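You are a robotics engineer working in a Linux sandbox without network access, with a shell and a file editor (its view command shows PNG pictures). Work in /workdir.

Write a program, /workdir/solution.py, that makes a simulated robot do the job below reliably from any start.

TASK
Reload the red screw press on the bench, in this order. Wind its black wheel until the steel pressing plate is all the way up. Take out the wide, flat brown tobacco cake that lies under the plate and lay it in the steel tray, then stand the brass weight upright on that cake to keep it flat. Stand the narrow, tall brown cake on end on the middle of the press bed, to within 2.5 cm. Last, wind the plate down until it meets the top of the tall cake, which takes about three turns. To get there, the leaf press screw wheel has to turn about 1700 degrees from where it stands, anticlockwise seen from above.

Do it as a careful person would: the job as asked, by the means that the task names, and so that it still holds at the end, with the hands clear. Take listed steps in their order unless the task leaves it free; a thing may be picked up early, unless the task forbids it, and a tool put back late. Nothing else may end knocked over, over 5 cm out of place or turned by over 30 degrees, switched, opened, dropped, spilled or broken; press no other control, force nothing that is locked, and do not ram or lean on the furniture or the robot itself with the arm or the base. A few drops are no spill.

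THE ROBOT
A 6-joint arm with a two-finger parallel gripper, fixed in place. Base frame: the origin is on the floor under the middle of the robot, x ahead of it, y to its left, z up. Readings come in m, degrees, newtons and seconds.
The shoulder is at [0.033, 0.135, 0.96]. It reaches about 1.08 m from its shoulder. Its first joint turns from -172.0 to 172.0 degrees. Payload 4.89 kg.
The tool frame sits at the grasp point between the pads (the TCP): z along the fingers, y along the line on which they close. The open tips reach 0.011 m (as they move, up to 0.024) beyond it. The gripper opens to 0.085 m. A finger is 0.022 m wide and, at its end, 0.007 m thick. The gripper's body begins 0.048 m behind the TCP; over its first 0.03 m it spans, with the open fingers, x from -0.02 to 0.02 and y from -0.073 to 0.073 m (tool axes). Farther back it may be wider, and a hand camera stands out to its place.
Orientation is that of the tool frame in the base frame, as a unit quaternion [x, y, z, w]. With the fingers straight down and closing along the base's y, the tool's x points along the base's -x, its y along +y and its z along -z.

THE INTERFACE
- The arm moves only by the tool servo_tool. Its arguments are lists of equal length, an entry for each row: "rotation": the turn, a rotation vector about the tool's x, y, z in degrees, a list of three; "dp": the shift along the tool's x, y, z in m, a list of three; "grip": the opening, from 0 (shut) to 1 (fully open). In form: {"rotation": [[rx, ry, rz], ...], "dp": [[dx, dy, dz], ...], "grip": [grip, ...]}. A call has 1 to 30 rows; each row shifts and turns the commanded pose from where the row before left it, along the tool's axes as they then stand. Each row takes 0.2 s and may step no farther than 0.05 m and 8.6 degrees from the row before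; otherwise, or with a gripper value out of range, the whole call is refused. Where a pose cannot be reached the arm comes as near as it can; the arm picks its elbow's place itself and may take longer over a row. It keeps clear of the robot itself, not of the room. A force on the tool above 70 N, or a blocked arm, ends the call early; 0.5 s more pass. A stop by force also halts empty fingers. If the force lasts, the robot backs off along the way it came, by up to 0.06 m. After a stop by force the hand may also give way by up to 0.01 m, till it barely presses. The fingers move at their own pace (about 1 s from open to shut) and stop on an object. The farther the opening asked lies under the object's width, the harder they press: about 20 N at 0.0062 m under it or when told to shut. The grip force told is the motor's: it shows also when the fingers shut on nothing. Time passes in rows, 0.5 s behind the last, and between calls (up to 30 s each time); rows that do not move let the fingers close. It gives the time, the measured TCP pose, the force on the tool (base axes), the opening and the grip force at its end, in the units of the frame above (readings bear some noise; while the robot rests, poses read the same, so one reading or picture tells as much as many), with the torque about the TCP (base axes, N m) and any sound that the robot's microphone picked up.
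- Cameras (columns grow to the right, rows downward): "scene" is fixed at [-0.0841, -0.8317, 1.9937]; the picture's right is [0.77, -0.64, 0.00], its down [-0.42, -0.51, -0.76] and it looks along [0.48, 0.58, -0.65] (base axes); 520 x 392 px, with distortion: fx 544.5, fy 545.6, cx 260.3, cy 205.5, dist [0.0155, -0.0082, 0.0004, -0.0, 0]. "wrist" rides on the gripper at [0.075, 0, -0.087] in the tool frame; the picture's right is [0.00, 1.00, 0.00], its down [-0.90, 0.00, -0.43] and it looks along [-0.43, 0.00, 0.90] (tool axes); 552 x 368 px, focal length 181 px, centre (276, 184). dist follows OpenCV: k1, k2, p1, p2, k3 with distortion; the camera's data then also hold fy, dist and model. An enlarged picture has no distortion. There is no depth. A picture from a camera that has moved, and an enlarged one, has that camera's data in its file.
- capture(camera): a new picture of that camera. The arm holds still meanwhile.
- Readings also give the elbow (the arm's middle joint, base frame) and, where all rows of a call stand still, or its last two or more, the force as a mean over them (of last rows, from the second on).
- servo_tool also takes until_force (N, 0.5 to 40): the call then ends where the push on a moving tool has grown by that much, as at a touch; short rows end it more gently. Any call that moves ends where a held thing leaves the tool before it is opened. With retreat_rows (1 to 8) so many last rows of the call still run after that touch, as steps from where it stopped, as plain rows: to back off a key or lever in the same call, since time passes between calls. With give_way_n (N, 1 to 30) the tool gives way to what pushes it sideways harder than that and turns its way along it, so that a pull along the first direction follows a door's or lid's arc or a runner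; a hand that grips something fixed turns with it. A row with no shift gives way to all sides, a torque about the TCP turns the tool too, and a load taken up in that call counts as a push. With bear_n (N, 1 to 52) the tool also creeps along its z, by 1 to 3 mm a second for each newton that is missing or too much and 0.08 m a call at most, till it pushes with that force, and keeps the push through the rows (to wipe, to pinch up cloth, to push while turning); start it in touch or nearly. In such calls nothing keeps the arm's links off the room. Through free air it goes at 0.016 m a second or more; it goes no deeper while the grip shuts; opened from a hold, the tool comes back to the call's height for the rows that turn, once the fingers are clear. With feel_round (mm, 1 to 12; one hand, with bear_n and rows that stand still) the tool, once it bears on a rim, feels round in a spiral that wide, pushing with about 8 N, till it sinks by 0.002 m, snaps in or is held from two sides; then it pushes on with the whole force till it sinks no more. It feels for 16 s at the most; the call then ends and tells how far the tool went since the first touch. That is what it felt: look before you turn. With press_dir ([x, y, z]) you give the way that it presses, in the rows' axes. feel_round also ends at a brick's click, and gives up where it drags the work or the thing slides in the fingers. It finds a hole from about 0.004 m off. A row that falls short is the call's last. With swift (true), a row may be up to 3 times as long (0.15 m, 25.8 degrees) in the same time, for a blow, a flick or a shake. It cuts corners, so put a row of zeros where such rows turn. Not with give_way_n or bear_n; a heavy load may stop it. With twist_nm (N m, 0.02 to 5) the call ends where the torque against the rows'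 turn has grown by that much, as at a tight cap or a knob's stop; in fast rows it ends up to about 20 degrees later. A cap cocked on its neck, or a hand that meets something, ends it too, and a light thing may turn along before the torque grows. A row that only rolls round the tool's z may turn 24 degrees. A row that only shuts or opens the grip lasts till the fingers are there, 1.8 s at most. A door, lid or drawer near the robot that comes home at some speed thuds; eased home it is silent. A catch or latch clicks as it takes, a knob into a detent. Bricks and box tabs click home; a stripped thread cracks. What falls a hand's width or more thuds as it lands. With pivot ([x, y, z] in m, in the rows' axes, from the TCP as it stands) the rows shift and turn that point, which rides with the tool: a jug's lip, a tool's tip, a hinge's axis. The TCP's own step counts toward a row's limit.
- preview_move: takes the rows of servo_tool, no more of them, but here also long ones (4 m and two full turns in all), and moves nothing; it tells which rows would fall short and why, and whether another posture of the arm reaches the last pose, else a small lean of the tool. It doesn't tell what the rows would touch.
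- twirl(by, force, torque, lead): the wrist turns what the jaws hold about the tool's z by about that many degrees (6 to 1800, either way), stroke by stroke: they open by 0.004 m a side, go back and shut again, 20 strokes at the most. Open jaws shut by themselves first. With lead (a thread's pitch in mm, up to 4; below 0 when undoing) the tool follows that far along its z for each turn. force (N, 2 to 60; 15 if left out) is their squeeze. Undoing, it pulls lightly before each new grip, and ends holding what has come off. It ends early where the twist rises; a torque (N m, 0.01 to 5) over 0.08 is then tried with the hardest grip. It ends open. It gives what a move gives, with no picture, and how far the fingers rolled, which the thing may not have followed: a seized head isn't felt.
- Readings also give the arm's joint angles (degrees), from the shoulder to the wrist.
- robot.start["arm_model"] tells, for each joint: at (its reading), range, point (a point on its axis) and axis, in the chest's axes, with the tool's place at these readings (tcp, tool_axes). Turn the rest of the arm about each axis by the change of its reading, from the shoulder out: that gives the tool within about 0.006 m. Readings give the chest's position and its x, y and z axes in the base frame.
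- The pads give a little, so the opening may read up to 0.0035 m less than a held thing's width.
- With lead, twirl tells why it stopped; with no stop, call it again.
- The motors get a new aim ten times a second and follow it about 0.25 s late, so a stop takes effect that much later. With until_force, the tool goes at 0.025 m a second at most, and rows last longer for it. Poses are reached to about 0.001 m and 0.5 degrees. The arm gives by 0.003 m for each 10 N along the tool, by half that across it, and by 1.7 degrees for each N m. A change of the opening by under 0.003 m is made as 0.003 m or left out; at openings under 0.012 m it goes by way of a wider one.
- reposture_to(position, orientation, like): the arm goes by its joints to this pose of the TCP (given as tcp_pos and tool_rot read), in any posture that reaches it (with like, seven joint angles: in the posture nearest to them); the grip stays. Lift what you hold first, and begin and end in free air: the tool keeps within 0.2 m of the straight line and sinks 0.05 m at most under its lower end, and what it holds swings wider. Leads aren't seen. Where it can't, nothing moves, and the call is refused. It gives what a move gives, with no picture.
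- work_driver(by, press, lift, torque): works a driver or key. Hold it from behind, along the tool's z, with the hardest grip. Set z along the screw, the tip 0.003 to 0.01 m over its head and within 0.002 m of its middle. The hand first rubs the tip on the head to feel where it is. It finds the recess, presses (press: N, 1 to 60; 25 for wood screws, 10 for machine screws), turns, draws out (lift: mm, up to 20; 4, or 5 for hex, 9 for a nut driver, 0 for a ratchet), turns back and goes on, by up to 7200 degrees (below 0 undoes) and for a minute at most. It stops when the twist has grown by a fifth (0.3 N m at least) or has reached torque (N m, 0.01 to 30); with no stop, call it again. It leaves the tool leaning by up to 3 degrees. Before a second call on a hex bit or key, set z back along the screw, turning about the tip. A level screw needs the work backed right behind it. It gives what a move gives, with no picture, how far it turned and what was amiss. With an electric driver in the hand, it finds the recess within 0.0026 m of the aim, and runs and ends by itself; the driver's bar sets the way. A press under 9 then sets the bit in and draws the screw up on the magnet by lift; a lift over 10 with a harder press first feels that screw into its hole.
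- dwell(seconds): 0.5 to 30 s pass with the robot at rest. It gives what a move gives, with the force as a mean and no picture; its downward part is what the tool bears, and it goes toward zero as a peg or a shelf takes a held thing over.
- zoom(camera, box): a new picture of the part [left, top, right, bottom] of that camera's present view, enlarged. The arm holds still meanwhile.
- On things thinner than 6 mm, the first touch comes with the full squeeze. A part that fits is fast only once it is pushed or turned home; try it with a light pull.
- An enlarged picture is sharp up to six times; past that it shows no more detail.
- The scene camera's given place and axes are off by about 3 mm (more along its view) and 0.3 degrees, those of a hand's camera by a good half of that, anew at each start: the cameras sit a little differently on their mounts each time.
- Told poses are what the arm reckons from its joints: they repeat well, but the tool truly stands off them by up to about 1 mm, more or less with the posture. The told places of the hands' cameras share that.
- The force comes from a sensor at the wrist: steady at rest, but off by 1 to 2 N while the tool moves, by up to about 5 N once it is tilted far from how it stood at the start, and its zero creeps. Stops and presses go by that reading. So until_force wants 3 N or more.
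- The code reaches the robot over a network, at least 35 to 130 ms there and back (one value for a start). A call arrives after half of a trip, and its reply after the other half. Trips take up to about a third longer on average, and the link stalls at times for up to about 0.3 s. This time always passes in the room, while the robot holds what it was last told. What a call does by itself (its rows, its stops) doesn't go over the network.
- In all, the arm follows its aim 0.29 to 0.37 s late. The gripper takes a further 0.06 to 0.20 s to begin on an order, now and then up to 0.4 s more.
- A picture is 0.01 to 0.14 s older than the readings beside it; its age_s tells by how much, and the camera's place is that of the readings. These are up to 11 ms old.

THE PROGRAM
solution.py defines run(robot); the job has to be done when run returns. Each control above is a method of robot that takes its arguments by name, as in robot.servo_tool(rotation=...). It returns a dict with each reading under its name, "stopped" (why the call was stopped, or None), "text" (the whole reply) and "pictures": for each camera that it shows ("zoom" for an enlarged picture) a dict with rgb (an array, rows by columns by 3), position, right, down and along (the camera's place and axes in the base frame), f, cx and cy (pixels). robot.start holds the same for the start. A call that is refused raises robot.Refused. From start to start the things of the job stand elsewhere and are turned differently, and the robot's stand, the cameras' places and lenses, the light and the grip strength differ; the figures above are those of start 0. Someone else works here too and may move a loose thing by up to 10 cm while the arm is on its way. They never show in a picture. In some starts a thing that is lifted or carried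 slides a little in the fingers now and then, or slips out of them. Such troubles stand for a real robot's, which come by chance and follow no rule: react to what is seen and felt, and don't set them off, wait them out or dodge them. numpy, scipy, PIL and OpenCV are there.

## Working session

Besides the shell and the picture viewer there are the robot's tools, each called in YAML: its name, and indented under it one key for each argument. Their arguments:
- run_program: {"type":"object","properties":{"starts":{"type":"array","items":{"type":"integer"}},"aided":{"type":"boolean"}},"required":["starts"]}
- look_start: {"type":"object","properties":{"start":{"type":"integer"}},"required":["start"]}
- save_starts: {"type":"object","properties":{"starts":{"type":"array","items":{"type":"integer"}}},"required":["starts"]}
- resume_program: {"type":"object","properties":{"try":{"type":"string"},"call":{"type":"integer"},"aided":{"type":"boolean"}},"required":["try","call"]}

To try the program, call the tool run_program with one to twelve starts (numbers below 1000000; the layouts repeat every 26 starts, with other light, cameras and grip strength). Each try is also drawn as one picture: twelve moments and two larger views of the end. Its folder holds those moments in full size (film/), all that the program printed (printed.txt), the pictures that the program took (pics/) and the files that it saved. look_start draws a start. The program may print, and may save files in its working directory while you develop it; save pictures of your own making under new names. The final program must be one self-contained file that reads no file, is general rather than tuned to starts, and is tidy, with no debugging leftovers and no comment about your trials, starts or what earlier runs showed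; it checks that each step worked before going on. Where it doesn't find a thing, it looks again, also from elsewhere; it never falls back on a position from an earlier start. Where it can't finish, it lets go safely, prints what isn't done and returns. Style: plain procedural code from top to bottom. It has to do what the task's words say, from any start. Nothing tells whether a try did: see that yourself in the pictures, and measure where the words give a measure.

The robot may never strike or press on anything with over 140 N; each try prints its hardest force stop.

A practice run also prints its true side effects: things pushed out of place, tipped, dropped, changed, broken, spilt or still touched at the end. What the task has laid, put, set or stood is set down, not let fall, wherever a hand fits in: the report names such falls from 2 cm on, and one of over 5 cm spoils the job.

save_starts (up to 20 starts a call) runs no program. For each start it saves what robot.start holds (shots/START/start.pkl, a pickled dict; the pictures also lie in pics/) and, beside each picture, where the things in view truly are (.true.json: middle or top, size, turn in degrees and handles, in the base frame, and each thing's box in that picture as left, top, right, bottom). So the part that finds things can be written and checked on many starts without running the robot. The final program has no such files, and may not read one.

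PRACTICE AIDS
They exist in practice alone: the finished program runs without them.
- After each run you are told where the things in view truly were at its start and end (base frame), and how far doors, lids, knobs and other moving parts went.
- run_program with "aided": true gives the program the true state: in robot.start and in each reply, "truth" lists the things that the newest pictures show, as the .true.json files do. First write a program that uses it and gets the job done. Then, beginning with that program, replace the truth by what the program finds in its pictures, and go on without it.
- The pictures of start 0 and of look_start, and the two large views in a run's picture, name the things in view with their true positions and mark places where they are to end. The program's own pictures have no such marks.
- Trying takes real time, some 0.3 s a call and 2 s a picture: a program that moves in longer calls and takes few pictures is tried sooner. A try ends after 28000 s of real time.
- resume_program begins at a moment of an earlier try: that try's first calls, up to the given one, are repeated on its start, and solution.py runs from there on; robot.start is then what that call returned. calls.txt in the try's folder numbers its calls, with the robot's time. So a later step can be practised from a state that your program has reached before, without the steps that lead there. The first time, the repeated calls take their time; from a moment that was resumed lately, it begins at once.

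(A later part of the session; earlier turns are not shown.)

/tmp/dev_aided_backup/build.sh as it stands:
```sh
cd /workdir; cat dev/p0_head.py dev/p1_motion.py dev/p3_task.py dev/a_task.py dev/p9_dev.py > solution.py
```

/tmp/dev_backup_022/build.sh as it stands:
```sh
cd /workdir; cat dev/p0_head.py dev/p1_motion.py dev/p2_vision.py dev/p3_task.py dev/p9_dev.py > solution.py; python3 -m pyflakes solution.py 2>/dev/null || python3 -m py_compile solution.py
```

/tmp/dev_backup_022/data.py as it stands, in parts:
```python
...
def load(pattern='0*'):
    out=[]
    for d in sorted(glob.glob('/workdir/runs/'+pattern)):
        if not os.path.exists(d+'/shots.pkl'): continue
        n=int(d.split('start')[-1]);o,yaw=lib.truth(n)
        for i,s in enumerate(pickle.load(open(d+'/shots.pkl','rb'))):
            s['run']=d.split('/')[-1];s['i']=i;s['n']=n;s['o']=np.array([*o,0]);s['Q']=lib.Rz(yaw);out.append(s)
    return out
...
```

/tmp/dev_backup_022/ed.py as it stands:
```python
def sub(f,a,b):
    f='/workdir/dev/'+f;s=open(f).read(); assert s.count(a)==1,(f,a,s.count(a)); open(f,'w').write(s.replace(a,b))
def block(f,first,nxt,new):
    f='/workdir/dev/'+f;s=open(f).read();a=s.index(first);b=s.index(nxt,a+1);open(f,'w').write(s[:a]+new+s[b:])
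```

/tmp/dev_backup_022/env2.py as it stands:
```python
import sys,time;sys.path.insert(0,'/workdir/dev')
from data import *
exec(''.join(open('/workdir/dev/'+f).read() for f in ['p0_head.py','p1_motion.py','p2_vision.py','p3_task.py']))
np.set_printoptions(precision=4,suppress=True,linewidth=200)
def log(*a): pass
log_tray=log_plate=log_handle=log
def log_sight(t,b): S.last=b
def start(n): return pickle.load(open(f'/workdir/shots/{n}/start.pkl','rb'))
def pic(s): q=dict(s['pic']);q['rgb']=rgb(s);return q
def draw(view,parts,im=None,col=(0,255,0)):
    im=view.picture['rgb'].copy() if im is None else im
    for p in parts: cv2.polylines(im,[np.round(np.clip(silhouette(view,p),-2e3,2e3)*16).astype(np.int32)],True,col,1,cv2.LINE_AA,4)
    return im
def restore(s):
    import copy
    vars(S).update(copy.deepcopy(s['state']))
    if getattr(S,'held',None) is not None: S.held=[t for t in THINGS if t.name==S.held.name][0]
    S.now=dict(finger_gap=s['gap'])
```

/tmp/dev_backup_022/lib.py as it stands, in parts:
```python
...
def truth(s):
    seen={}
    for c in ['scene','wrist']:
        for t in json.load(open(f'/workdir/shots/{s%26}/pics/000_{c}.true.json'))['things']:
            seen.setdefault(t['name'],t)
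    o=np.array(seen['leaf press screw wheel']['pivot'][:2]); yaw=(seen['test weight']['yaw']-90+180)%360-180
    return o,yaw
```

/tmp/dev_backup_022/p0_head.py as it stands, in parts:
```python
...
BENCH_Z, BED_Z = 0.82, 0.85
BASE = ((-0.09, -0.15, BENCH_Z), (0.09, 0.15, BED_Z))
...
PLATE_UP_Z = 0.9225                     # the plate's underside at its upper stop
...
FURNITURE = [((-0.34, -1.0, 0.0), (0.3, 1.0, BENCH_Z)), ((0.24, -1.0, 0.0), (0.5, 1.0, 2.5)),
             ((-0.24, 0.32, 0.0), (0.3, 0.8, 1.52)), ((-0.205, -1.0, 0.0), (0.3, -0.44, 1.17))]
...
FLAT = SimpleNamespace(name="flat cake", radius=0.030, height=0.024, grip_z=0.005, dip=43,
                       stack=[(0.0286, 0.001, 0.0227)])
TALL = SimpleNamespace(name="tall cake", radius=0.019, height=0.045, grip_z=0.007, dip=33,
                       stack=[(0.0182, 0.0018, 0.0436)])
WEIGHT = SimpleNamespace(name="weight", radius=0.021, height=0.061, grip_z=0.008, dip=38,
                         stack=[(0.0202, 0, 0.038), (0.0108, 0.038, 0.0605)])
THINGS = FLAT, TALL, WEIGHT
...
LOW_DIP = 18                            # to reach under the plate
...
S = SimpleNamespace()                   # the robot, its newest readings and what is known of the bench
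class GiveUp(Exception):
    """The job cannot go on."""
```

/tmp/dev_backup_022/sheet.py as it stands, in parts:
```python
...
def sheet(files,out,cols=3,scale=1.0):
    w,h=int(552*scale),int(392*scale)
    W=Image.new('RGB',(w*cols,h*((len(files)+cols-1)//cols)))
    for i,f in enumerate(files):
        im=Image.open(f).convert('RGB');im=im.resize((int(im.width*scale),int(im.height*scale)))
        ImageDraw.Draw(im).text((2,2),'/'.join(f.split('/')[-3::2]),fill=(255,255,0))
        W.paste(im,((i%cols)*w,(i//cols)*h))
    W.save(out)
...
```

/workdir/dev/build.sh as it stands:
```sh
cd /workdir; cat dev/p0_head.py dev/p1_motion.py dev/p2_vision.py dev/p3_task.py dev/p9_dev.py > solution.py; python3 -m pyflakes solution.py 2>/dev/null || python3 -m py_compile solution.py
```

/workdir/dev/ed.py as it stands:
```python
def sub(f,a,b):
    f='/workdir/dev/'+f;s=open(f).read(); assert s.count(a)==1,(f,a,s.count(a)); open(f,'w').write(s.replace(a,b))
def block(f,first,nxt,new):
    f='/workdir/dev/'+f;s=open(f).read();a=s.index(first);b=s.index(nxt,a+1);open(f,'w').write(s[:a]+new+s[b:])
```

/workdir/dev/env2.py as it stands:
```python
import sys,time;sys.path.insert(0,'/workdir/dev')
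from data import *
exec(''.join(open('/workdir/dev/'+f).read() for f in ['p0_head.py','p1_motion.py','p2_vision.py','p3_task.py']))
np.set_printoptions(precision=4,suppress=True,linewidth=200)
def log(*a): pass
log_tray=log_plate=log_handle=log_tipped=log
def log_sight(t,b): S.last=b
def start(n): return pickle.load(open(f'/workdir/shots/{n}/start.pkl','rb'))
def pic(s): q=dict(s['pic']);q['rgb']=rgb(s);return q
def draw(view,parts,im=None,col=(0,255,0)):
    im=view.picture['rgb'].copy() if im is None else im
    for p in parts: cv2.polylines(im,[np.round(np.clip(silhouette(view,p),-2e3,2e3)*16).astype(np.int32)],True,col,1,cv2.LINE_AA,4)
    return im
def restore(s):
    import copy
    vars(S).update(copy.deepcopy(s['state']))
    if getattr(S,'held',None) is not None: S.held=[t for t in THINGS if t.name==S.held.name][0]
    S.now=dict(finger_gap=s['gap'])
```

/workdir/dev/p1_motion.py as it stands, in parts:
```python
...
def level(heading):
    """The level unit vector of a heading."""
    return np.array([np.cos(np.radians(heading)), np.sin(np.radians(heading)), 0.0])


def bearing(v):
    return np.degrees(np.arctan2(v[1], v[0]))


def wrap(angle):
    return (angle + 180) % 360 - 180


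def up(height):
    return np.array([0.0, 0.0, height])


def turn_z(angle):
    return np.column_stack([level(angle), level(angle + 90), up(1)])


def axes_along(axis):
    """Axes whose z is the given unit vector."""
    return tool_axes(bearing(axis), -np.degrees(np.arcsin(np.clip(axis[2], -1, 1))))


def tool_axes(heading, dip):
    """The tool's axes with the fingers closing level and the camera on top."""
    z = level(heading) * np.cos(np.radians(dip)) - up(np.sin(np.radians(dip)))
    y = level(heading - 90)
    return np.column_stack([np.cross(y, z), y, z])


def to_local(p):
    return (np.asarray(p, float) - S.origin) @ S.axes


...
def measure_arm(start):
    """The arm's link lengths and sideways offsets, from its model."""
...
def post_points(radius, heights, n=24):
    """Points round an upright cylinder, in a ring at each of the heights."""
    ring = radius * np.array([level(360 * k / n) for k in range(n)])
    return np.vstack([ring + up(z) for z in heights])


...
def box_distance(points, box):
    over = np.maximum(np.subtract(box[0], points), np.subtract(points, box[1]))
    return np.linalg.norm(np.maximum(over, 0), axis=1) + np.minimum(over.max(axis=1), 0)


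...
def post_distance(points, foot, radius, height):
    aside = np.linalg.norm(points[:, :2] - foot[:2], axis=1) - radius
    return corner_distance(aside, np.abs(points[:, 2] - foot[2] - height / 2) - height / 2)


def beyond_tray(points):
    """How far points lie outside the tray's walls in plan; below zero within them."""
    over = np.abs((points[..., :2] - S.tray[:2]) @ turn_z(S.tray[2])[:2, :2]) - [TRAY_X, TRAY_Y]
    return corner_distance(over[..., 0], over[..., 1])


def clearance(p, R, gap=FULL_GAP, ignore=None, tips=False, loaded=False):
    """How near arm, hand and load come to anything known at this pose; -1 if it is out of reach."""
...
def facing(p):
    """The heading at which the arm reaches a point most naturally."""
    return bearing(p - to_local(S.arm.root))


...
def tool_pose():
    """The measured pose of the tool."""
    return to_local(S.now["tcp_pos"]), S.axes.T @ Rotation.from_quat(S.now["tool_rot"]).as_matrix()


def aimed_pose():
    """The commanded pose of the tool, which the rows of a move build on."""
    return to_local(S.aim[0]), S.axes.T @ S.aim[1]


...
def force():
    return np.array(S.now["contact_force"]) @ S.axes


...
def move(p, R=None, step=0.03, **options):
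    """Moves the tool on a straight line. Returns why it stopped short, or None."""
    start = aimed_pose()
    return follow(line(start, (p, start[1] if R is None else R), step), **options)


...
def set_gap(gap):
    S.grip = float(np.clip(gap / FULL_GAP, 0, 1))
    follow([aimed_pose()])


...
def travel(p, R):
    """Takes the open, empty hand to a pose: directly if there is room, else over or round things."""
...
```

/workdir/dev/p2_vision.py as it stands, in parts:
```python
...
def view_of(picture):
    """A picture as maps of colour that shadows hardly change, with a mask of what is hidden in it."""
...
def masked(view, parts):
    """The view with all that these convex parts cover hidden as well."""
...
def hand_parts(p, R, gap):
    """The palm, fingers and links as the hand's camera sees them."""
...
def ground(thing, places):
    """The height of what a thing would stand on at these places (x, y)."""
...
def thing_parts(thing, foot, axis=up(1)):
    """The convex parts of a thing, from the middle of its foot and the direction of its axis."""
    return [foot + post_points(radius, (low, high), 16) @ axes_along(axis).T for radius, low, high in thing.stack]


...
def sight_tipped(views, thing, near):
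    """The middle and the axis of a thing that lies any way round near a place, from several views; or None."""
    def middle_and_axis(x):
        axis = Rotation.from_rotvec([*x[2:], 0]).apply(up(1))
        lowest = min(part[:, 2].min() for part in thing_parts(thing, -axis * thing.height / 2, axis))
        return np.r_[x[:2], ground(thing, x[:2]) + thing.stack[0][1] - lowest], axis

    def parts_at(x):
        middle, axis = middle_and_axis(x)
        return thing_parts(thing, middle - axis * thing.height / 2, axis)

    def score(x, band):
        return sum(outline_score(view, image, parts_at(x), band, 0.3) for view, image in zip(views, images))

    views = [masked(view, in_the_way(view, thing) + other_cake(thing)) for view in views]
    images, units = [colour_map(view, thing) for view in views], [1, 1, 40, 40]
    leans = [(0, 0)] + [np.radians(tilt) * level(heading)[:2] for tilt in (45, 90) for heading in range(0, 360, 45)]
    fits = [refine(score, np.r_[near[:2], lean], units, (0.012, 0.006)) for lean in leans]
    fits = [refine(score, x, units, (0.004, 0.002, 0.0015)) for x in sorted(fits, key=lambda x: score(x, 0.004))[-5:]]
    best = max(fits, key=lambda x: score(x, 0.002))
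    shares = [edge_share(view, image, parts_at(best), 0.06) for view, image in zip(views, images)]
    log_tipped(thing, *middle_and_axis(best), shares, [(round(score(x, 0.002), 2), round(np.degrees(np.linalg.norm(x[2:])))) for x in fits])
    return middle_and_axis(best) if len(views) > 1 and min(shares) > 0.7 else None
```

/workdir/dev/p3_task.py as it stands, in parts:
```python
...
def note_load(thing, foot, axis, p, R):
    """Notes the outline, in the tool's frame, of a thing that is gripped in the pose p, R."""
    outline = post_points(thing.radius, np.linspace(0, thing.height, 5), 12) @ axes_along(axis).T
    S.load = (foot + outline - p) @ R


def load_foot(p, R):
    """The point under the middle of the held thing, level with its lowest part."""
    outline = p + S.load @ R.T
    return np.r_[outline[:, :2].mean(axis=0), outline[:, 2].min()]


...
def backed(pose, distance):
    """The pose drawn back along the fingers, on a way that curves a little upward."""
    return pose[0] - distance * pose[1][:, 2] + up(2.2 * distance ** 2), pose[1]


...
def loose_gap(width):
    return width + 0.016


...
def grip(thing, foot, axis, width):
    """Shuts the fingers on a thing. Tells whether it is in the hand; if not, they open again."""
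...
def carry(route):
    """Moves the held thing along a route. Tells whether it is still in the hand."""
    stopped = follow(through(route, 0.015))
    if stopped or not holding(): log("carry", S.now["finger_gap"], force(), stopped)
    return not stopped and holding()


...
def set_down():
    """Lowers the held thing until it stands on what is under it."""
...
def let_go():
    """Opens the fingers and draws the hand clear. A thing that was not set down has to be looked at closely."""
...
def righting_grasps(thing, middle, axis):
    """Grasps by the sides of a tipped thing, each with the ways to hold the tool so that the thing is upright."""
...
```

View /workdir/pics/s.png

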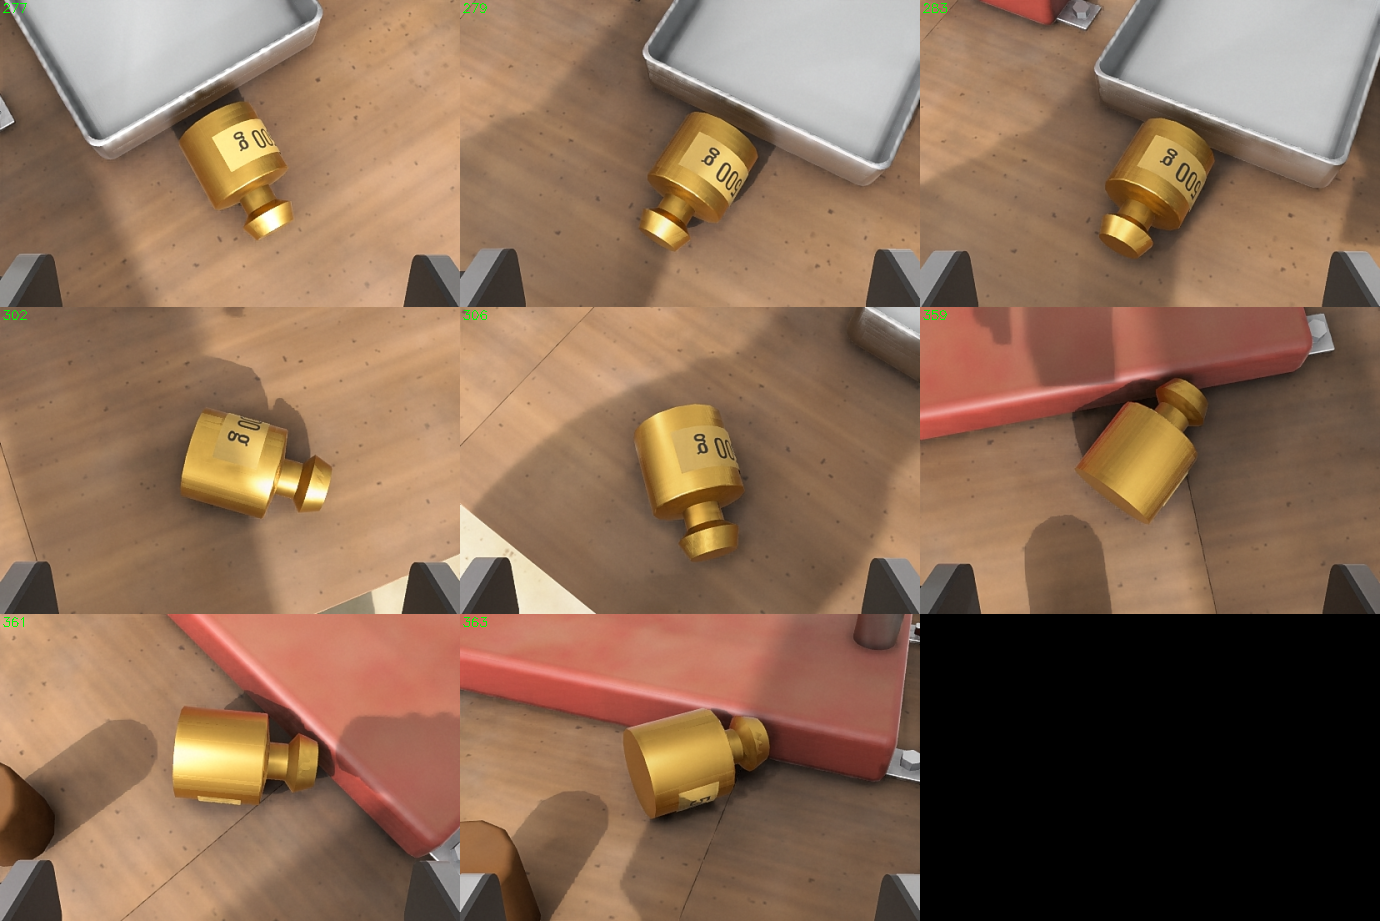

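```bash
cd /workdir; awk '$2>495 && $2<532' runs/026_start48/calls.txt; awk '$2>650 && $2<682' runs/026_start48/calls.txt;  grep -n "truth\|inhand" runs/026_start48/log.txt | sed -n 1,100p | grep -n "tall" | cut -c1-200; ls runs/026_start48 runs/026_start48/film
```

```text
271 497.0 s servo_tool
272 497.9 s servo_tool
273 498.9 s servo_tool
274 499.0 s zoom
275 508.3 s servo_tool
276 509.2 s servo_tool
277 510.5 s servo_tool
278 511.9 s servo_tool
279 513.0 s servo_tool
280 515.8 s servo_tool
281 517.1 s servo_tool
282 523.9 s servo_tool
283 526.4 s servo_tool
284 527.6 s servo_tool
285 528.9 s servo_tool
286 531.2 s servo_tool
352 650.3 s servo_tool
353 651.2 s servo_tool
354 652.1 s servo_tool
355 652.3 s zoom
356 660.5 s servo_tool
357 661.4 s servo_tool
358 662.4 s servo_tool
359 663.7 s servo_tool
360 664.9 s servo_tool
361 667.6 s servo_tool
362 669.7 s servo_tool
363 676.4 s servo_tool
364 679.2 s servo_tool
365 680.5 s servo_tool
13:66:      inhand tall cake [-1.5413 -0.7661 10.2619] tilt 0 at [-0.0937  0.0015  0.89  ] gap 0.0375 t 330.7
14:67:      inhand tall cake [-83.3071  -6.8314 -21.3977] tilt 90 at [-0.1615 -0.0214  0.839 ] gap 0.0853 t 332.4
15:73:      inhand tall cake [-5.3099  0.5292 10.4621] tilt 3 at [-0.1566 -0.0193  0.856 ] gap 0.0375 t 377.3
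16:84:      inhand tall cake [-2.3481 -0.5206  8.5519] tilt 0 at [-0.1028 -0.0389  0.89  ] gap 0.0375 t 427.2
17:85:      inhand tall cake [-101.4038   94.0249  -51.3542] tilt 90 at [-0.1673 -0.1636  0.839 ] gap 0.0853 t 428.9
18:86:      inhand tall cake [-103.9548  102.8279  -55.3542] tilt 90 at [-0.1687 -0.1735  0.839 ] gap 0.0853 t 430.5
19:93:      inhand tall cake [-2.271  -0.8398 13.6087] tilt 90 at [-0.1607 -0.0589  0.849 ] gap 0.0375 t 474.9
20:99:      inhand tall cake [-7.745   1.3072 32.7213] tilt 29 at [-0.2231 -0.0068  0.873 ] gap 0.0344 t 523.9
21:100:      inhand tall cake [-7.5769  1.152  32.8144] tilt 5 at [-0.2203 -0.0111  0.844 ] gap 0.0344 t 526.4
22:102:      truth tall cake [-0.2203 -0.0111  0.844 ] -> [-0.2203 -0.0111  0.842 ] tilt 0 yaw -66.0 tcp [-0.2486 -0.0227  0.8576]
runs/026_start48:
calls.txt
film
film.png
log.txt
pics
printed.txt
shots.pkl
solution.py

runs/026_start48/film:
00_0s.png
01_23s.png
02_57s.png
03_83s.png
04_122s.png
05_162s.png
06_233s.png
07_293s.png
08_413s.png
09_513s.png
10_686s.png
11_755s.png
```

```bash
cd /workdir; python3 - <<'E'
import sys;sys.path.insert(0,'dev')
from ed import *
f='p2_vision.py'
sub(f,'''        axis = Rotation.from_rotvec([*x[2:], 0]).apply(up(1))
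        lowest = min(part[:, 2].min() for part in thing_parts(thing, -axis * thing.height / 2, axis))
        return np.r_[x[:2], ground(thing, x[:2]) + thing.stack[0][1] - lowest], axis
''','''        """From the place of the body's middle and the thing's lean, if it rests on the ground."""
        axis = Rotation.from_rotvec([*x[2:], 0]).apply(up(1))
        foot = np.r_[x[:2], 0] - axis * thing.stack[0][2] / 2
        lowest = min(part[:, 2].min() for part in thing_parts(thing, foot, axis))
        return foot + up(ground(thing, x[:2]) + thing.stack[0][1] / 2 - lowest), axis
''')
sub(f,'''    def middle_and_axis(x):''','''    def foot_and_axis(x):''')
sub(f,'''        middle, axis = middle_and_axis(x)
        return thing_parts(thing, middle - axis * thing.height / 2, axis)
''','''        return thing_parts(thing, *foot_and_axis(x))
''')
sub(f,'''    log_tipped(thing, *middle_and_axis(best), shares''','''    foot, axis = foot_and_axis(best)
    log_tipped(thing, foot + axis * thing.height / 2, axis, shares''')
sub(f,'''    return middle_and_axis(best) if''','''    return (foot + axis * thing.height / 2, axis) if''')
sub('p0_head.py','stack=[(0.0202, 0, 0.038), (0.0108, 0.038, 0.0605)])','stack=[(0.0202, 0, 0.038), (0.0075, 0.038, 0.0495), (0.0112, 0.0495, 0.0605)])')
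E
cat > dev/t_tip.py <<'E'
exec(open('/workdir/dev/env2.py').read())
def log_tipped(thing,middle,axis,shares,fits): S.res=middle,axis,shares,fits
def vw(s):
    v=view_of(pic(s));p=to_local(s['tool'][0]);R=S.axes.T@Rotation.from_quat(s['tool'][1]).as_matrix()
    return masked(v,hand_parts(p,R,s['gap']))
def groups(pat):
    sh=load(pat);out=[]
    for i,s in enumerate(sh):
        if 'foot' not in s['state'] or s['state'].get('held') is not None or 'mishaps' not in s['state']: continue
        for t in THINGS:
            if t.name not in s['state']['foot'] and s['state']['mishaps'][t.name]>=2:
                g=[]
                for u in sh[i+1:i+4]:
                    if u['run']==s['run'] and t.name in u['state']['foot'] and np.allclose(u['state']['foot'][t.name],sh[i+1]['state']['foot'][t.name]) and u['state']['mishaps'][t.name]>=2: g.append(u)
                    else: break
                if g: out.append((t,g))
    return out
def one(a):
    t,g=a;t=[u for u in THINGS if u.name==t.name][0];restore(g[0]);t0=time.time()
    views=[vw(s) for s in g];r=sight_tipped(views,t,S.foot[t.name]);m,ax,sh,fits=S.res;tr=g[-1]['truth'][t.name]
    tilt=np.degrees(np.arccos(ax[2]));e=(m-to_local(tr['centre']))*1000
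    dt=abs(tilt-tr['tilt']) if t is WEIGHT else abs(min(tilt,180-tilt)-min(tr['tilt'],180-tr['tilt']))
    ims=[draw(v,thing_parts(t,m-ax*t.height/2,ax)) for v in views]
    return '%s %d %s n%d tilt %.0f true %d az %.0f err %s %s %s %.1fs %s'%(g[0]['run'],g[0]['call'],t.name,len(g),tilt,tr['tilt'],bearing(ax),e.round(1),np.round(sh,2),[(float(a),b) for a,b in fits],time.time()-t0,'BAD'*bool(dt>10 or np.linalg.norm(e)>6 or r is None)),ims
if __name__=='__main__':
    from multiprocessing import Pool
    G=[g for p in sys.argv[1:] for g in groups(p)];allims=[]
    with Pool(2) as P:
        for line,ims in P.imap(one,G):
            print(line,flush=True)
            if 'weight' in line or 'BAD' in line: allims+=(ims+[ims[0]*0]*3)[:3]
    if allims: sheet(allims[:12],3,400,267)
E
python3 dev/t_tip.py 025* 026*
```

```text
multiprocessing.pool.RemoteTraceback: 
"""
Traceback (most recent call last):
  File "/workdir/dev/t_tip.py", line 20, in one
    views=[vw(s) for s in g];r=sight_tipped(views,t,S.foot[t.name]);m,ax,sh,fits=S.res;tr=g[-1]['truth'][t.name]
           ~~^^^
  File "/workdir/dev/t_tip.py", line 4, in vw
    v=view_of(pic(s));p=to_local(s['tool'][0]);R=S.axes.T@Rotation.from_quat(s['tool'][1]).as_matrix()
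                                                          ~~~~~~~~~~~~~~~~~~^^^^^^^^^^^^^^
  File "scipy/spatial/transform/_rotation.pyx", line 1012, in scipy.spatial.transform._rotation.Rotation.from_quat
  File "scipy/spatial/transform/_rotation.pyx", line 850, in scipy.spatial.transform._rotation.Rotation.__init__
ValueError: Expected `quat` to have shape (4,) or (N, 4), got ().
"""

The above exception was the direct cause of the following exception:

Traceback (most recent call last):
  File "/workdir/dev/t_tip.py", line 29, in <module>
    for line,ims in P.imap(one,G):
                    ~~~~~~^^^^^^^
ValueError: Expected `quat` to have shape (4,) or (N, 4), got ().
```

```bash
cd /workdir; sed -i 's/p=to_local(s\[.tool.\]\[0\]);R=S.axes.T@Rotation.from_quat(s\[.tool.\]\[1\]).as_matrix()/p=to_local(s["state"]["aim"][0]);R=S.axes.T@s["state"]["aim"][1]/' dev/t_tip.py; python3 dev/t_tip.py 025* 026*
```

```text
025_start48 4 flat cake n2 tilt 89 true 93 az -7 err [ 1.1 -1.9  0.3] [1. 1.] [(1.54, 91), (1.55, 89), (1.55, 89), (1.55, 89), (1.55, 89)] 7.0s 
025_start48 27 flat cake n3 tilt 5 true 0 az -7 err [-0.2 -1.7  1.8] [1. 1. 1.] [(2.04, 5), (2.04, 5), (2.03, 183), (2.04, 5), (2.04, 4)] 8.9s 
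026_start48 17 flat cake n3 tilt 2 true 0 az 67 err [ 0.5 -1.9  0.4] [1. 1. 1.] [(1.96, 1), (1.96, 2), (1.96, 2), (1.96, 2), (1.96, 1)] 9.4s 
026_start48 40 flat cake n3 tilt 141 true 34 az -3 err [ 0.5 -1.5  0.7] [1. 1. 1.] [(2.14, 142), (2.1, 38), (2.15, 141), (2.12, 143), (2.1, 38)] 8.6s 
026_start48 65 flat cake n3 tilt 178 true 0 az 134 err [ 0.8 -1.4  0.4] [1. 1. 1.] [(1.91, 182), (1.86, 4), (1.84, 5), (1.9, 178), (1.87, 3)] 8.9s 
026_start48 94 flat cake n3 tilt 41 true 34 az 174 err [-0.3 -2.1  0.5] [1. 1. 1.] [(2.2, 41), (2.01, 131), (2.2, 41), (2.2, 41), (2.2, 41)] 9.1s 
026_start48 121 flat cake n2 tilt 174 true 0 az -149 err [-0.6 -1.4  2.3] [1. 1.] [(1.31, 173), (1.3, 7), (1.31, 7), (1.31, 7), (1.33, 186)] 7.0s 
026_start48 146 tall cake n3 tilt 94 true 90 az -16 err [ 0.6 -1.7  1.5] [1. 1. 1.] [(2.06, 94), (2.03, 86), (2.06, 94), (2.06, 94), (2.06, 94)] 8.9s 
026_start48 166 tall cake n3 tilt 179 true 0 az -123 err [ 0.4 -1.8  0.4] [1. 1. 1.] [(1.96, 1), (1.96, 1), (2.0, 179), (1.96, 1), (2.0, 178)] 11.5s 
026_start48 193 tall cake n3 tilt 94 true 90 az -8 err [ 0.6 -2.1  1.6] [1. 1. 1.] [(2.24, 94), (2.24, 94), (2.24, 94), (2.24, 94), (2.24, 94)] 8.6s 
026_start48 218 tall cake n3 tilt 92 true 90 az 8 err [ 1.6 -1.7  0.7] [1. 1. 1.] [(2.08, 92), (2.11, 92), (2.11, 92), (2.11, 92), (2.11, 92)] 14.6s 
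026_start48 246 tall cake n3 tilt 2 true 0 az 44 err [ 0.7 -1.7  0.2] [1. 1. 1.] [(1.84, 2), (1.84, 2), (1.84, 1), (1.84, 2), (1.84, 2)] 7.7s 
026_start48 277 weight n3 tilt 92 true 90 az 176 err [ 1.1 -1.5 -0.5] [0.95 1.   1.  ] [(1.42, 111), (1.42, 111), (1.17, 7), (1.43, 112), (2.17, 92)] 24.2s 
026_start48 302 weight n2 tilt 95 true 90 az -127 err [ 1.1 -0.9 -0.2] [0.94 1.  ] [(1.47, 95), (1.47, 95), (1.47, 95), (1.47, 95), (1.47, 95)] 19.0s 
026_start48 326 weight n2 tilt 1 true 0 az -57 err [ 0.  -1.5 -0.3] [1. 1.] [(1.47, 1), (1.48, 1), (1.47, 1), (1.47, 1), (1.47, 1)] 13.6s 
026_start48 359 weight n3 tilt 89 true 90 az -47 err [ 0.2 -1.8 -0. ] [1.   0.98 0.97] [(2.03, 88), (2.03, 88), (2.04, 89), (2.03, 88), (2.03, 88)] 22.7s 
```

View /workdir/pics/s.png

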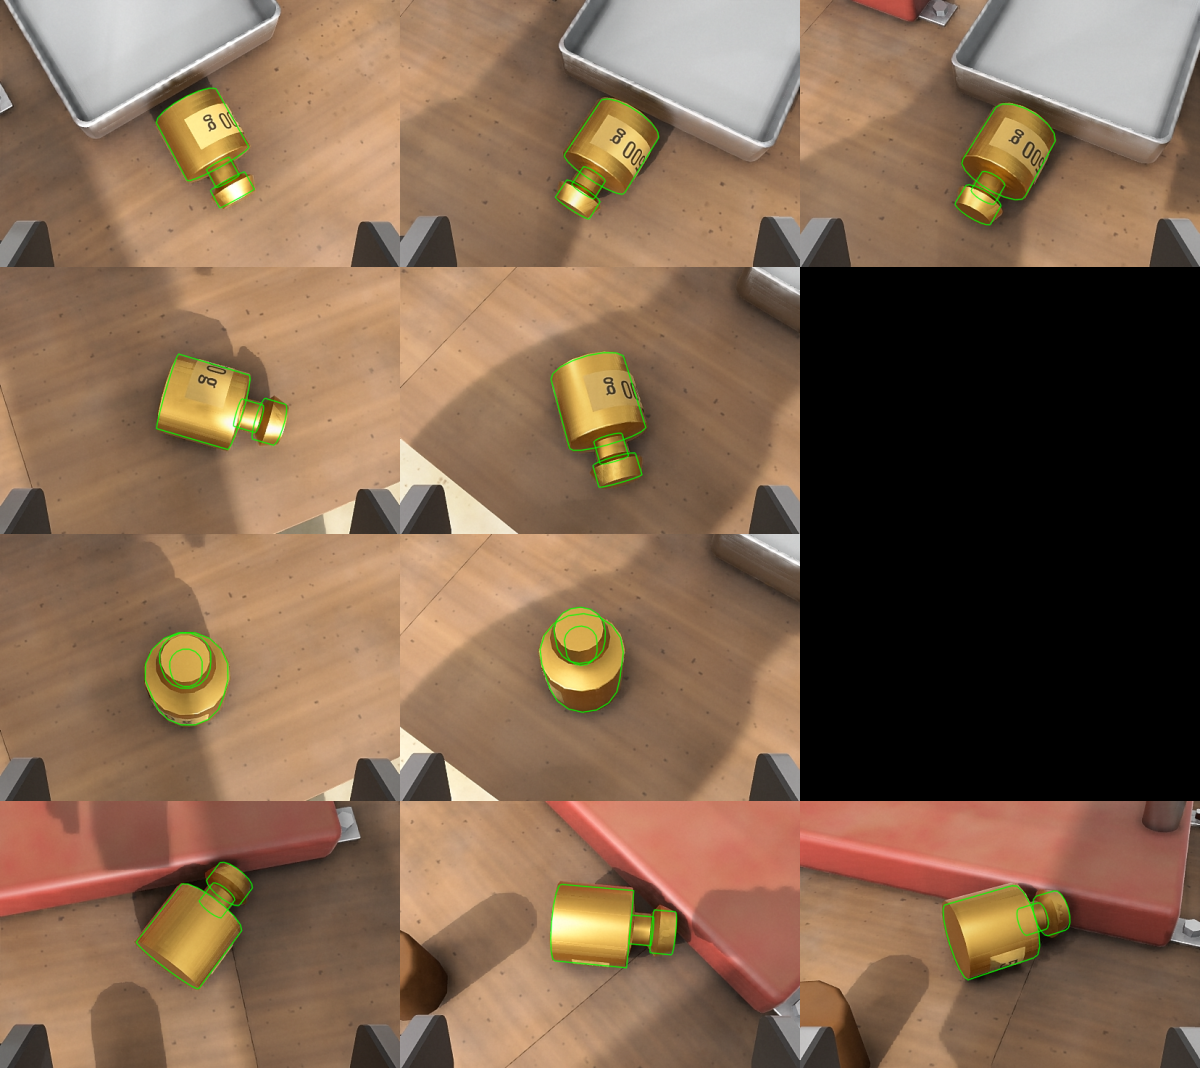

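```bash
cd /workdir; python3 - <<'E'
import sys;sys.path.insert(0,'dev')
from ed import *
f='p3_task.py'
block(f,'def righting_grasps','def set_right','''def righting_grasps(thing, middle, axis):
    """Grasps by the sides of a tipped thing, each with the ways to hold the tool so that the thing is upright."""
    tops = (axis,) if thing is WEIGHT else (axis, -axis)
    for dip, top, heading in product((45, 53, 37), tops, range(0, 360, 15)):
        R = axes_along(top) @ tool_axes(heading, dip)
        over = turn_z(180 if R[2, 0] < 0 else 0)
        ends = [tool_axes(facing(middle) + aside, dip) @ over for aside in (0, -20, 20)]
        yield middle + top * (0.02 - thing.height / 2), R @ over, 2 * thing.radius, ends


def shifting_grasps(thing, middle, axis):
    """Grasps by the sides or ends of a lying thing, each with ways to turn it so that its foot points from the arm."""
    natural = facing(middle)
    wanted = wrap(natural - bearing(-axis))
    if thing is not WEIGHT:
        wanted = wrap(2 * wanted) / 2
    for dip, side, back, rise in product((45, 60, 75, 30, LOW_DIP), (0, 90, 180, 270), (0, 0.012), (0, 0.004)):
        heading = bearing(axis) + side
        ends = [tool_axes(natural + np.clip(wrap(heading - natural) + wanted, -most, most), dip) for most in (55, 40, 20)]
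        if side % 180:
            yield middle + up(rise), tool_axes(heading, dip), thing.height, ends
        else:
            yield middle - axis * (thing.height - thing.stack[0][2]) / 2 - back * level(heading) + up(rise), \\
                tool_axes(heading, dip), 2 * thing.radius, ends


def free_spots(thing):
    """Places on the open bench that are well away from all other things, the nearest first."""
    spots = np.array([(x, y, BENCH_Z) for x in (-0.16, -0.2, -0.24) for y in np.arange(-0.3, 0.13, 0.04)])
    others = [other for other in THINGS if other is not thing and other.name in S.foot]
    room = [beyond_tray(spots)] + [post_distance(spots, S.foot[other.name], other.radius, 1) for other in others]
    return sorted(spots[np.min(room, axis=0) > 0.06], key=lambda spot: np.linalg.norm(spot - S.foot[thing.name]))


def route_to_bench(thing, grasp, width, ends):
    """A route from a grasp to a free place, on which the tool turns into one of `ends`; or None."""
    (p, R), gap = grasp, loose_gap(width)
    for end, spot in product(ends, free_spots(thing)):
        last = spot - load_foot(up(0), end), end
        if min(clearance(*backed(last, d), gap, thing) for d in (0, 0.04, 0.09)) < 0.005:
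            continue
        for lift, roll in product((0.02, 0.045, 0.007), (90, -90) if end[2, 0] < 0 else (0,)):
            hover = np.r_[last[0][:2], max(p[2] + lift, BENCH_Z + 0.07)]
            route = [(p + up(lift), R), (np.r_[hover[:2], p[2] + lift], R), (hover, R), (hover, end @ turn_z(roll)),
                     (hover, end), (last[0] + up(0.011), end)]
            poses = (pose for a, b in zip(route, route[1:]) for pose in line(a, b, 0.012))
            if all(clearance(*pose, width, thing, loaded=True) > 0.002 for pose in poses):
                return route
    return None


def plan_turn_up(thing, middle, axis):
    """A grasp, its width and a route that stand a tipped thing on the open bench, or else lay it there better."""
    for grasps in (righting_grasps, shifting_grasps):
        options = []
        for point, R, width, ends in grasps(thing, middle, axis):
            grasp = point - 0.012 * R[:, 2], R
            room = min(clearance(*backed(grasp, d), width + 0.012, thing, d > 0) for d in (0, 0.02, 0.05, 0.09))
            if room > 0.001 and clearance(*backed(grasp, 0.09), tips=True) > 0.003:
                options.append((min(room, 0.006) + 0.01 * R[:, 2] @ level(facing(middle)), grasp, width, ends))
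        log("options", grasps.__name__, len(options))
        for _, grasp, width, ends in sorted(options, key=lambda option: -option[0])[:8]:
            note_load(thing, middle - axis * thing.height / 2, axis, *grasp)
            route = route_to_bench(thing, grasp, width, ends)
            if route is not None:
                log("erect", grasps.__name__, "z", grasp[1][:, 2], "y", grasp[1][:, 1], width, "to", route[-1][0], route[-1][1][:, 2])
                return grasp, width, route
    raise GiveUp(f"the {thing.name} lies tipped where the hand has no room")


def turn_up(thing, middle, axis):
    grasp, width, route = plan_turn_up(thing, middle, axis)
    travel(*backed(grasp, 0.09))
    set_gap(width + 0.012)
    move(*backed(grasp, 0.045))
    st = move(*grasp, step=0.005, until_force=6)
    log("approach", st, force(), (tool_pose()[0] - grasp[0]) * 1000)
    if np.linalg.norm(aimed_pose()[0] - grasp[0]) > 0.007 or not grip(thing, middle - axis * thing.height / 2, axis, width):
        move(*backed(grasp, 0.09))
        return
    if carry(route):
        set_down()
    let_go()
    p, R = aimed_pose()
    if R[2, 0] < 0:
        move(p, route[3][1])


''')
E
cat > dev/t_up.py <<'E'
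exec(open('/workdir/dev/env2.py').read())
def valid(t,m,ax):
    pts=m-ax*t.height/2+np.vstack([post_points(r,np.linspace(a,b,4),12) for r,a,b in t.stack])@axes_along(ax).T
    if box_distance(pts,BASE).min()<-0.001 or box_distance(pts,FURNITURE[3]).min()<0: return False
    b=beyond_tray(pts)
    if b.min()<0.001 and b.max()>-0.002: return False
    return all(post_distance(pts,S.foot[u.name],u.radius,u.height).min()>0 for u in THINGS if u is not t and u.name in S.foot)
def case(a):
    n,seed=a;rng=np.random.default_rng(seed);o,yaw=lib.truth(n);S.origin=np.array([*o,0]);S.axes=turn_z(yaw);S.arm=measure_arm(start(n))
    t=THINGS[seed%3];S.tray=np.array([-.03,-.27,0]);S.plate_z=PLATE_UP_Z
    S.foot={'flat cake':np.array([-.05,-.27,.824])}
    if t is not TALL: S.foot['tall cake']=np.array([-.22,.02,.82])
    S.foot['weight']=np.array([-.23,-.13,.82]) if t is FLAT else np.array([-.05,-.27,.848])
    del S.foot[t.name]
    while True:
        zone=rng.integers(3)
        xy=[rng.uniform([-.17,-.15],[-.1,.15]),rng.uniform([-.19,-.34],[-.02 if t is not TALL else -.14,-.2]),rng.uniform([-.28,-.3],[-.1,.14])][zone]
        ax=level(rng.uniform(0,360) if seed%2 else 180*rng.integers(2)+rng.normal(0,20));m=np.r_[xy,ground(FLAT,xy)+t.radius]
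        if valid(t,m,ax): break
    d='%d %s at %s az %.0f'%(n,t.name,m.round(3),bearing(ax));t0=time.time()
    for k in range(6):
        S.foot[t.name]=np.r_[m[:2],ground(t,m[:2])]
        try: g,w,route=plan_turn_up(t,m,ax)
        except GiveUp: return d,'NONE at %d az %.0f %s'%(k,bearing(ax),m.round(3)),time.time()-t0
        D=route[-1][1]@g[1].T;m=route[-1][0]+D@(m-g[0])-up(.011);ax=D@ax
        if abs(ax[2])>.9: return d,k+1,time.time()-t0
    return d,'LOOP az %.0f %s'%(bearing(ax),m.round(3)),time.time()-t0
if __name__=='__main__':
    from multiprocessing import Pool
    import collections
    L=[0,1,2,3,4,5,8,9,11,15,17];C=collections.Counter();T=[]
    with Pool(2) as P:
        for d,r,t in P.imap(case,[(L[s%11],s) for s in range(int(sys.argv[1]))]):
            C[r if isinstance(r,int) else r[:4]]+=1;T.append(t)
            if not isinstance(r,int): print(d,r,flush=True)
    print(C,np.mean(T),max(T))
E
time python3 dev/t_up.py 200
```

```text
multiprocessing.pool.RemoteTraceback: 
"""
Traceback (most recent call last):
  File "/workdir/dev/t_up.py", line 14, in case
    del S.foot[t.name]
        ~~~~~~^^^^^^^^
KeyError: 'tall cake'
"""

The above exception was the direct cause of the following exception:

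Traceback (most recent call last):
  File "/workdir/dev/t_up.py", line 33, in <module>
    for d,r,t in P.imap(case,[(L[s%11],s) for s in range(int(sys.argv[1]))]):
                 ~~~~~~^^^^^^^^^^^^^^^^^^^^^^^^^^^^^^^^^^^^^^^^^^^^^^^^^^^^^
KeyError: 'tall cake'

real	0m1.575s
user	0m2.143s
sys	0m0.152s
```

```bash
cd /workdir; sed -i 's/del S.foot\[t.name\]/S.foot.pop(t.name,0)/' dev/t_up.py; time timeout 570 python3 dev/t_up.py 180
```

```text
3 flat cake at [-0.202 -0.089  0.85 ] az 58 NONE at 0 az 58 [-0.202 -0.089  0.85 ]
5 weight at [-0.211 -0.12   0.841] az 16 LOOP az -88 [-0.24  -0.14   0.841]
11 weight at [-0.21  -0.107  0.841] az 18 LOOP az 43 [-0.2   -0.06   0.841]
9 flat cake at [-0.178 -0.016  0.85 ] az 11 NONE at 0 az 11 [-0.178 -0.016  0.85 ]
4 weight at [-0.181 -0.021  0.841] az -6 NONE at 0 az -6 [-0.181 -0.021  0.841]
5 weight at [-0.153  0.066  0.841] az 31 LOOP az -16 [-0.16   0.1    0.841]
3 weight at [-0.117 -0.01   0.841] az -51 NONE at 0 az -51 [-0.117 -0.01   0.841]
4 weight at [-0.251 -0.297  0.841] az -10 LOOP az 15 [-0.24  -0.3    0.841]
5 flat cake at [-0.168 -0.134  0.85 ] az 35 NONE at 0 az 35 [-0.168 -0.134  0.85 ]
0 weight at [-0.131 -0.077  0.841] az 33 LOOP az 22 [-0.16  -0.06   0.841]
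1 flat cake at [-0.177 -0.133  0.85 ] az 14 NONE at 0 az 14 [-0.177 -0.133  0.85 ]
0 flat cake at [-0.178 -0.174  0.85 ] az -160 NONE at 0 az -160 [-0.178 -0.174  0.85 ]
8 weight at [-0.222  0.139  0.841] az 10 LOOP az -9 [-0.24   0.1    0.841]
1 tall cake at [-0.161 -0.256  0.839] az -46 NONE at 0 az -46 [-0.161 -0.256  0.839]
0 weight at [-0.121 -0.13   0.841] az 42 NONE at 0 az 42 [-0.121 -0.13   0.841]
8 flat cake at [-0.181 -0.127  0.85 ] az 160 NONE at 0 az 160 [-0.181 -0.127  0.85 ]
Counter({1: 122, 2: 27, 3: 13, 'NONE': 10, 'LOOP': 6, 4: 2}) 0.5649691700935364 2.481374740600586
real	0m52.048s
user	1m42.097s
sys	0m0.175s
```

```bash
cd /workdir; python3 - <<'E'
import sys;sys.path.insert(0,'dev')
from ed import *
f='p3_task.py'
block(f,'def righting_grasps','def free_spots','''def righting_grasps(thing, middle, axis):
    """Grasps by the sides of a tipped thing.

    Each is a merit, the point between the pads, the tool's axes, the width, and axes with which the thing is upright.
    """
    natural, tops = facing(middle), (axis,) if thing is WEIGHT else (axis, -axis)
    for dip, top, heading in product((45, 53, 37), tops, range(0, 360, 15)):
        R = axes_along(top) @ tool_axes(heading, dip)
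        over = turn_z(180 if R[2, 0] < 0 else 0)
        ends = [tool_axes(natural + aside, dip) @ over for aside in (0, -20, 20)]
        yield R[:, 2] @ level(natural), middle + top * (0.02 - thing.height / 2), R @ over, 2 * thing.radius, ends


def shifting_grasps(thing, middle, axis):
    """Like grasps by the sides or ends of a lying thing, with axes that point its foot away from the arm."""
    natural, body = facing(middle), middle - axis * (thing.height - thing.stack[0][2]) / 2
    for dip, side, back, rise in product((45, 60, 75, 30, LOW_DIP), (0, 90, 180, 270), (0, 0.012), (0, 0.004)):
        def aligned(aside):
            cosine = -np.cos(np.radians(aside - side))
            return cosine if thing is WEIGHT else abs(cosine)

        asides = sorted(range(-60, 61, 15), key=aligned, reverse=True)
        heading = bearing(axis) + side
        point, width = (middle, thing.height) if side % 180 else (body - back * level(heading), 2 * thing.radius)
        ends = [tool_axes(natural + aside, dip) for aside in asides]
        yield aligned(asides[0]), point + up(rise), tool_axes(heading, dip), width, ends


''')
sub(f,'for point, R, width, ends in grasps','for merit, point, R, width, ends in grasps')
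sub(f,'options.append((min(room, 0.006) + 0.01 * R[:, 2] @ level(facing(middle)), grasp, width, ends))','options.append((merit + 100 * min(room, 0.006), grasp, width, ends))')
sub(f,'key=lambda option: -option[0])[:8]:','key=lambda option: -option[0])[:12]:')
E
time timeout 570 python3 dev/t_up.py 330
```

```text
3 flat cake at [-0.202 -0.089  0.85 ] az 58 NONE at 0 az 58 [-0.202 -0.089  0.85 ]
9 flat cake at [-0.178 -0.016  0.85 ] az 11 NONE at 0 az 11 [-0.178 -0.016  0.85 ]
4 weight at [-0.181 -0.021  0.841] az -6 NONE at 0 az -6 [-0.181 -0.021  0.841]
3 weight at [-0.117 -0.01   0.841] az -51 NONE at 0 az -51 [-0.117 -0.01   0.841]
5 flat cake at [-0.168 -0.134  0.85 ] az 35 NONE at 0 az 35 [-0.168 -0.134  0.85 ]
0 flat cake at [-0.178 -0.174  0.85 ] az -160 NONE at 0 az -160 [-0.178 -0.174  0.85 ]
1 tall cake at [-0.161 -0.256  0.839] az -46 NONE at 0 az -46 [-0.161 -0.256  0.839]
0 weight at [-0.121 -0.13   0.841] az 42 NONE at 0 az 42 [-0.121 -0.13   0.841]
8 flat cake at [-0.181 -0.127  0.85 ] az 160 NONE at 0 az 160 [-0.181 -0.127  0.85 ]
9 weight at [-0.171 -0.294  0.841] az 136 NONE at 0 az 136 [-0.171 -0.294  0.841]
3 weight at [-0.191  0.075  0.841] az 96 NONE at 0 az 96 [-0.191  0.075  0.841]
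0 tall cake at [-0.155 -0.338  0.839] az 112 NONE at 0 az 112 [-0.155 -0.338  0.839]
Counter({1: 224, 2: 62, 3: 32, 'NONE': 12}) 0.6166614452997844 2.3217477798461914
real	1m43.056s
user	3m22.929s
sys	0m0.314s
```

```bash
cd /workdir; sh dev/build.sh
```

```text
(no output)
```

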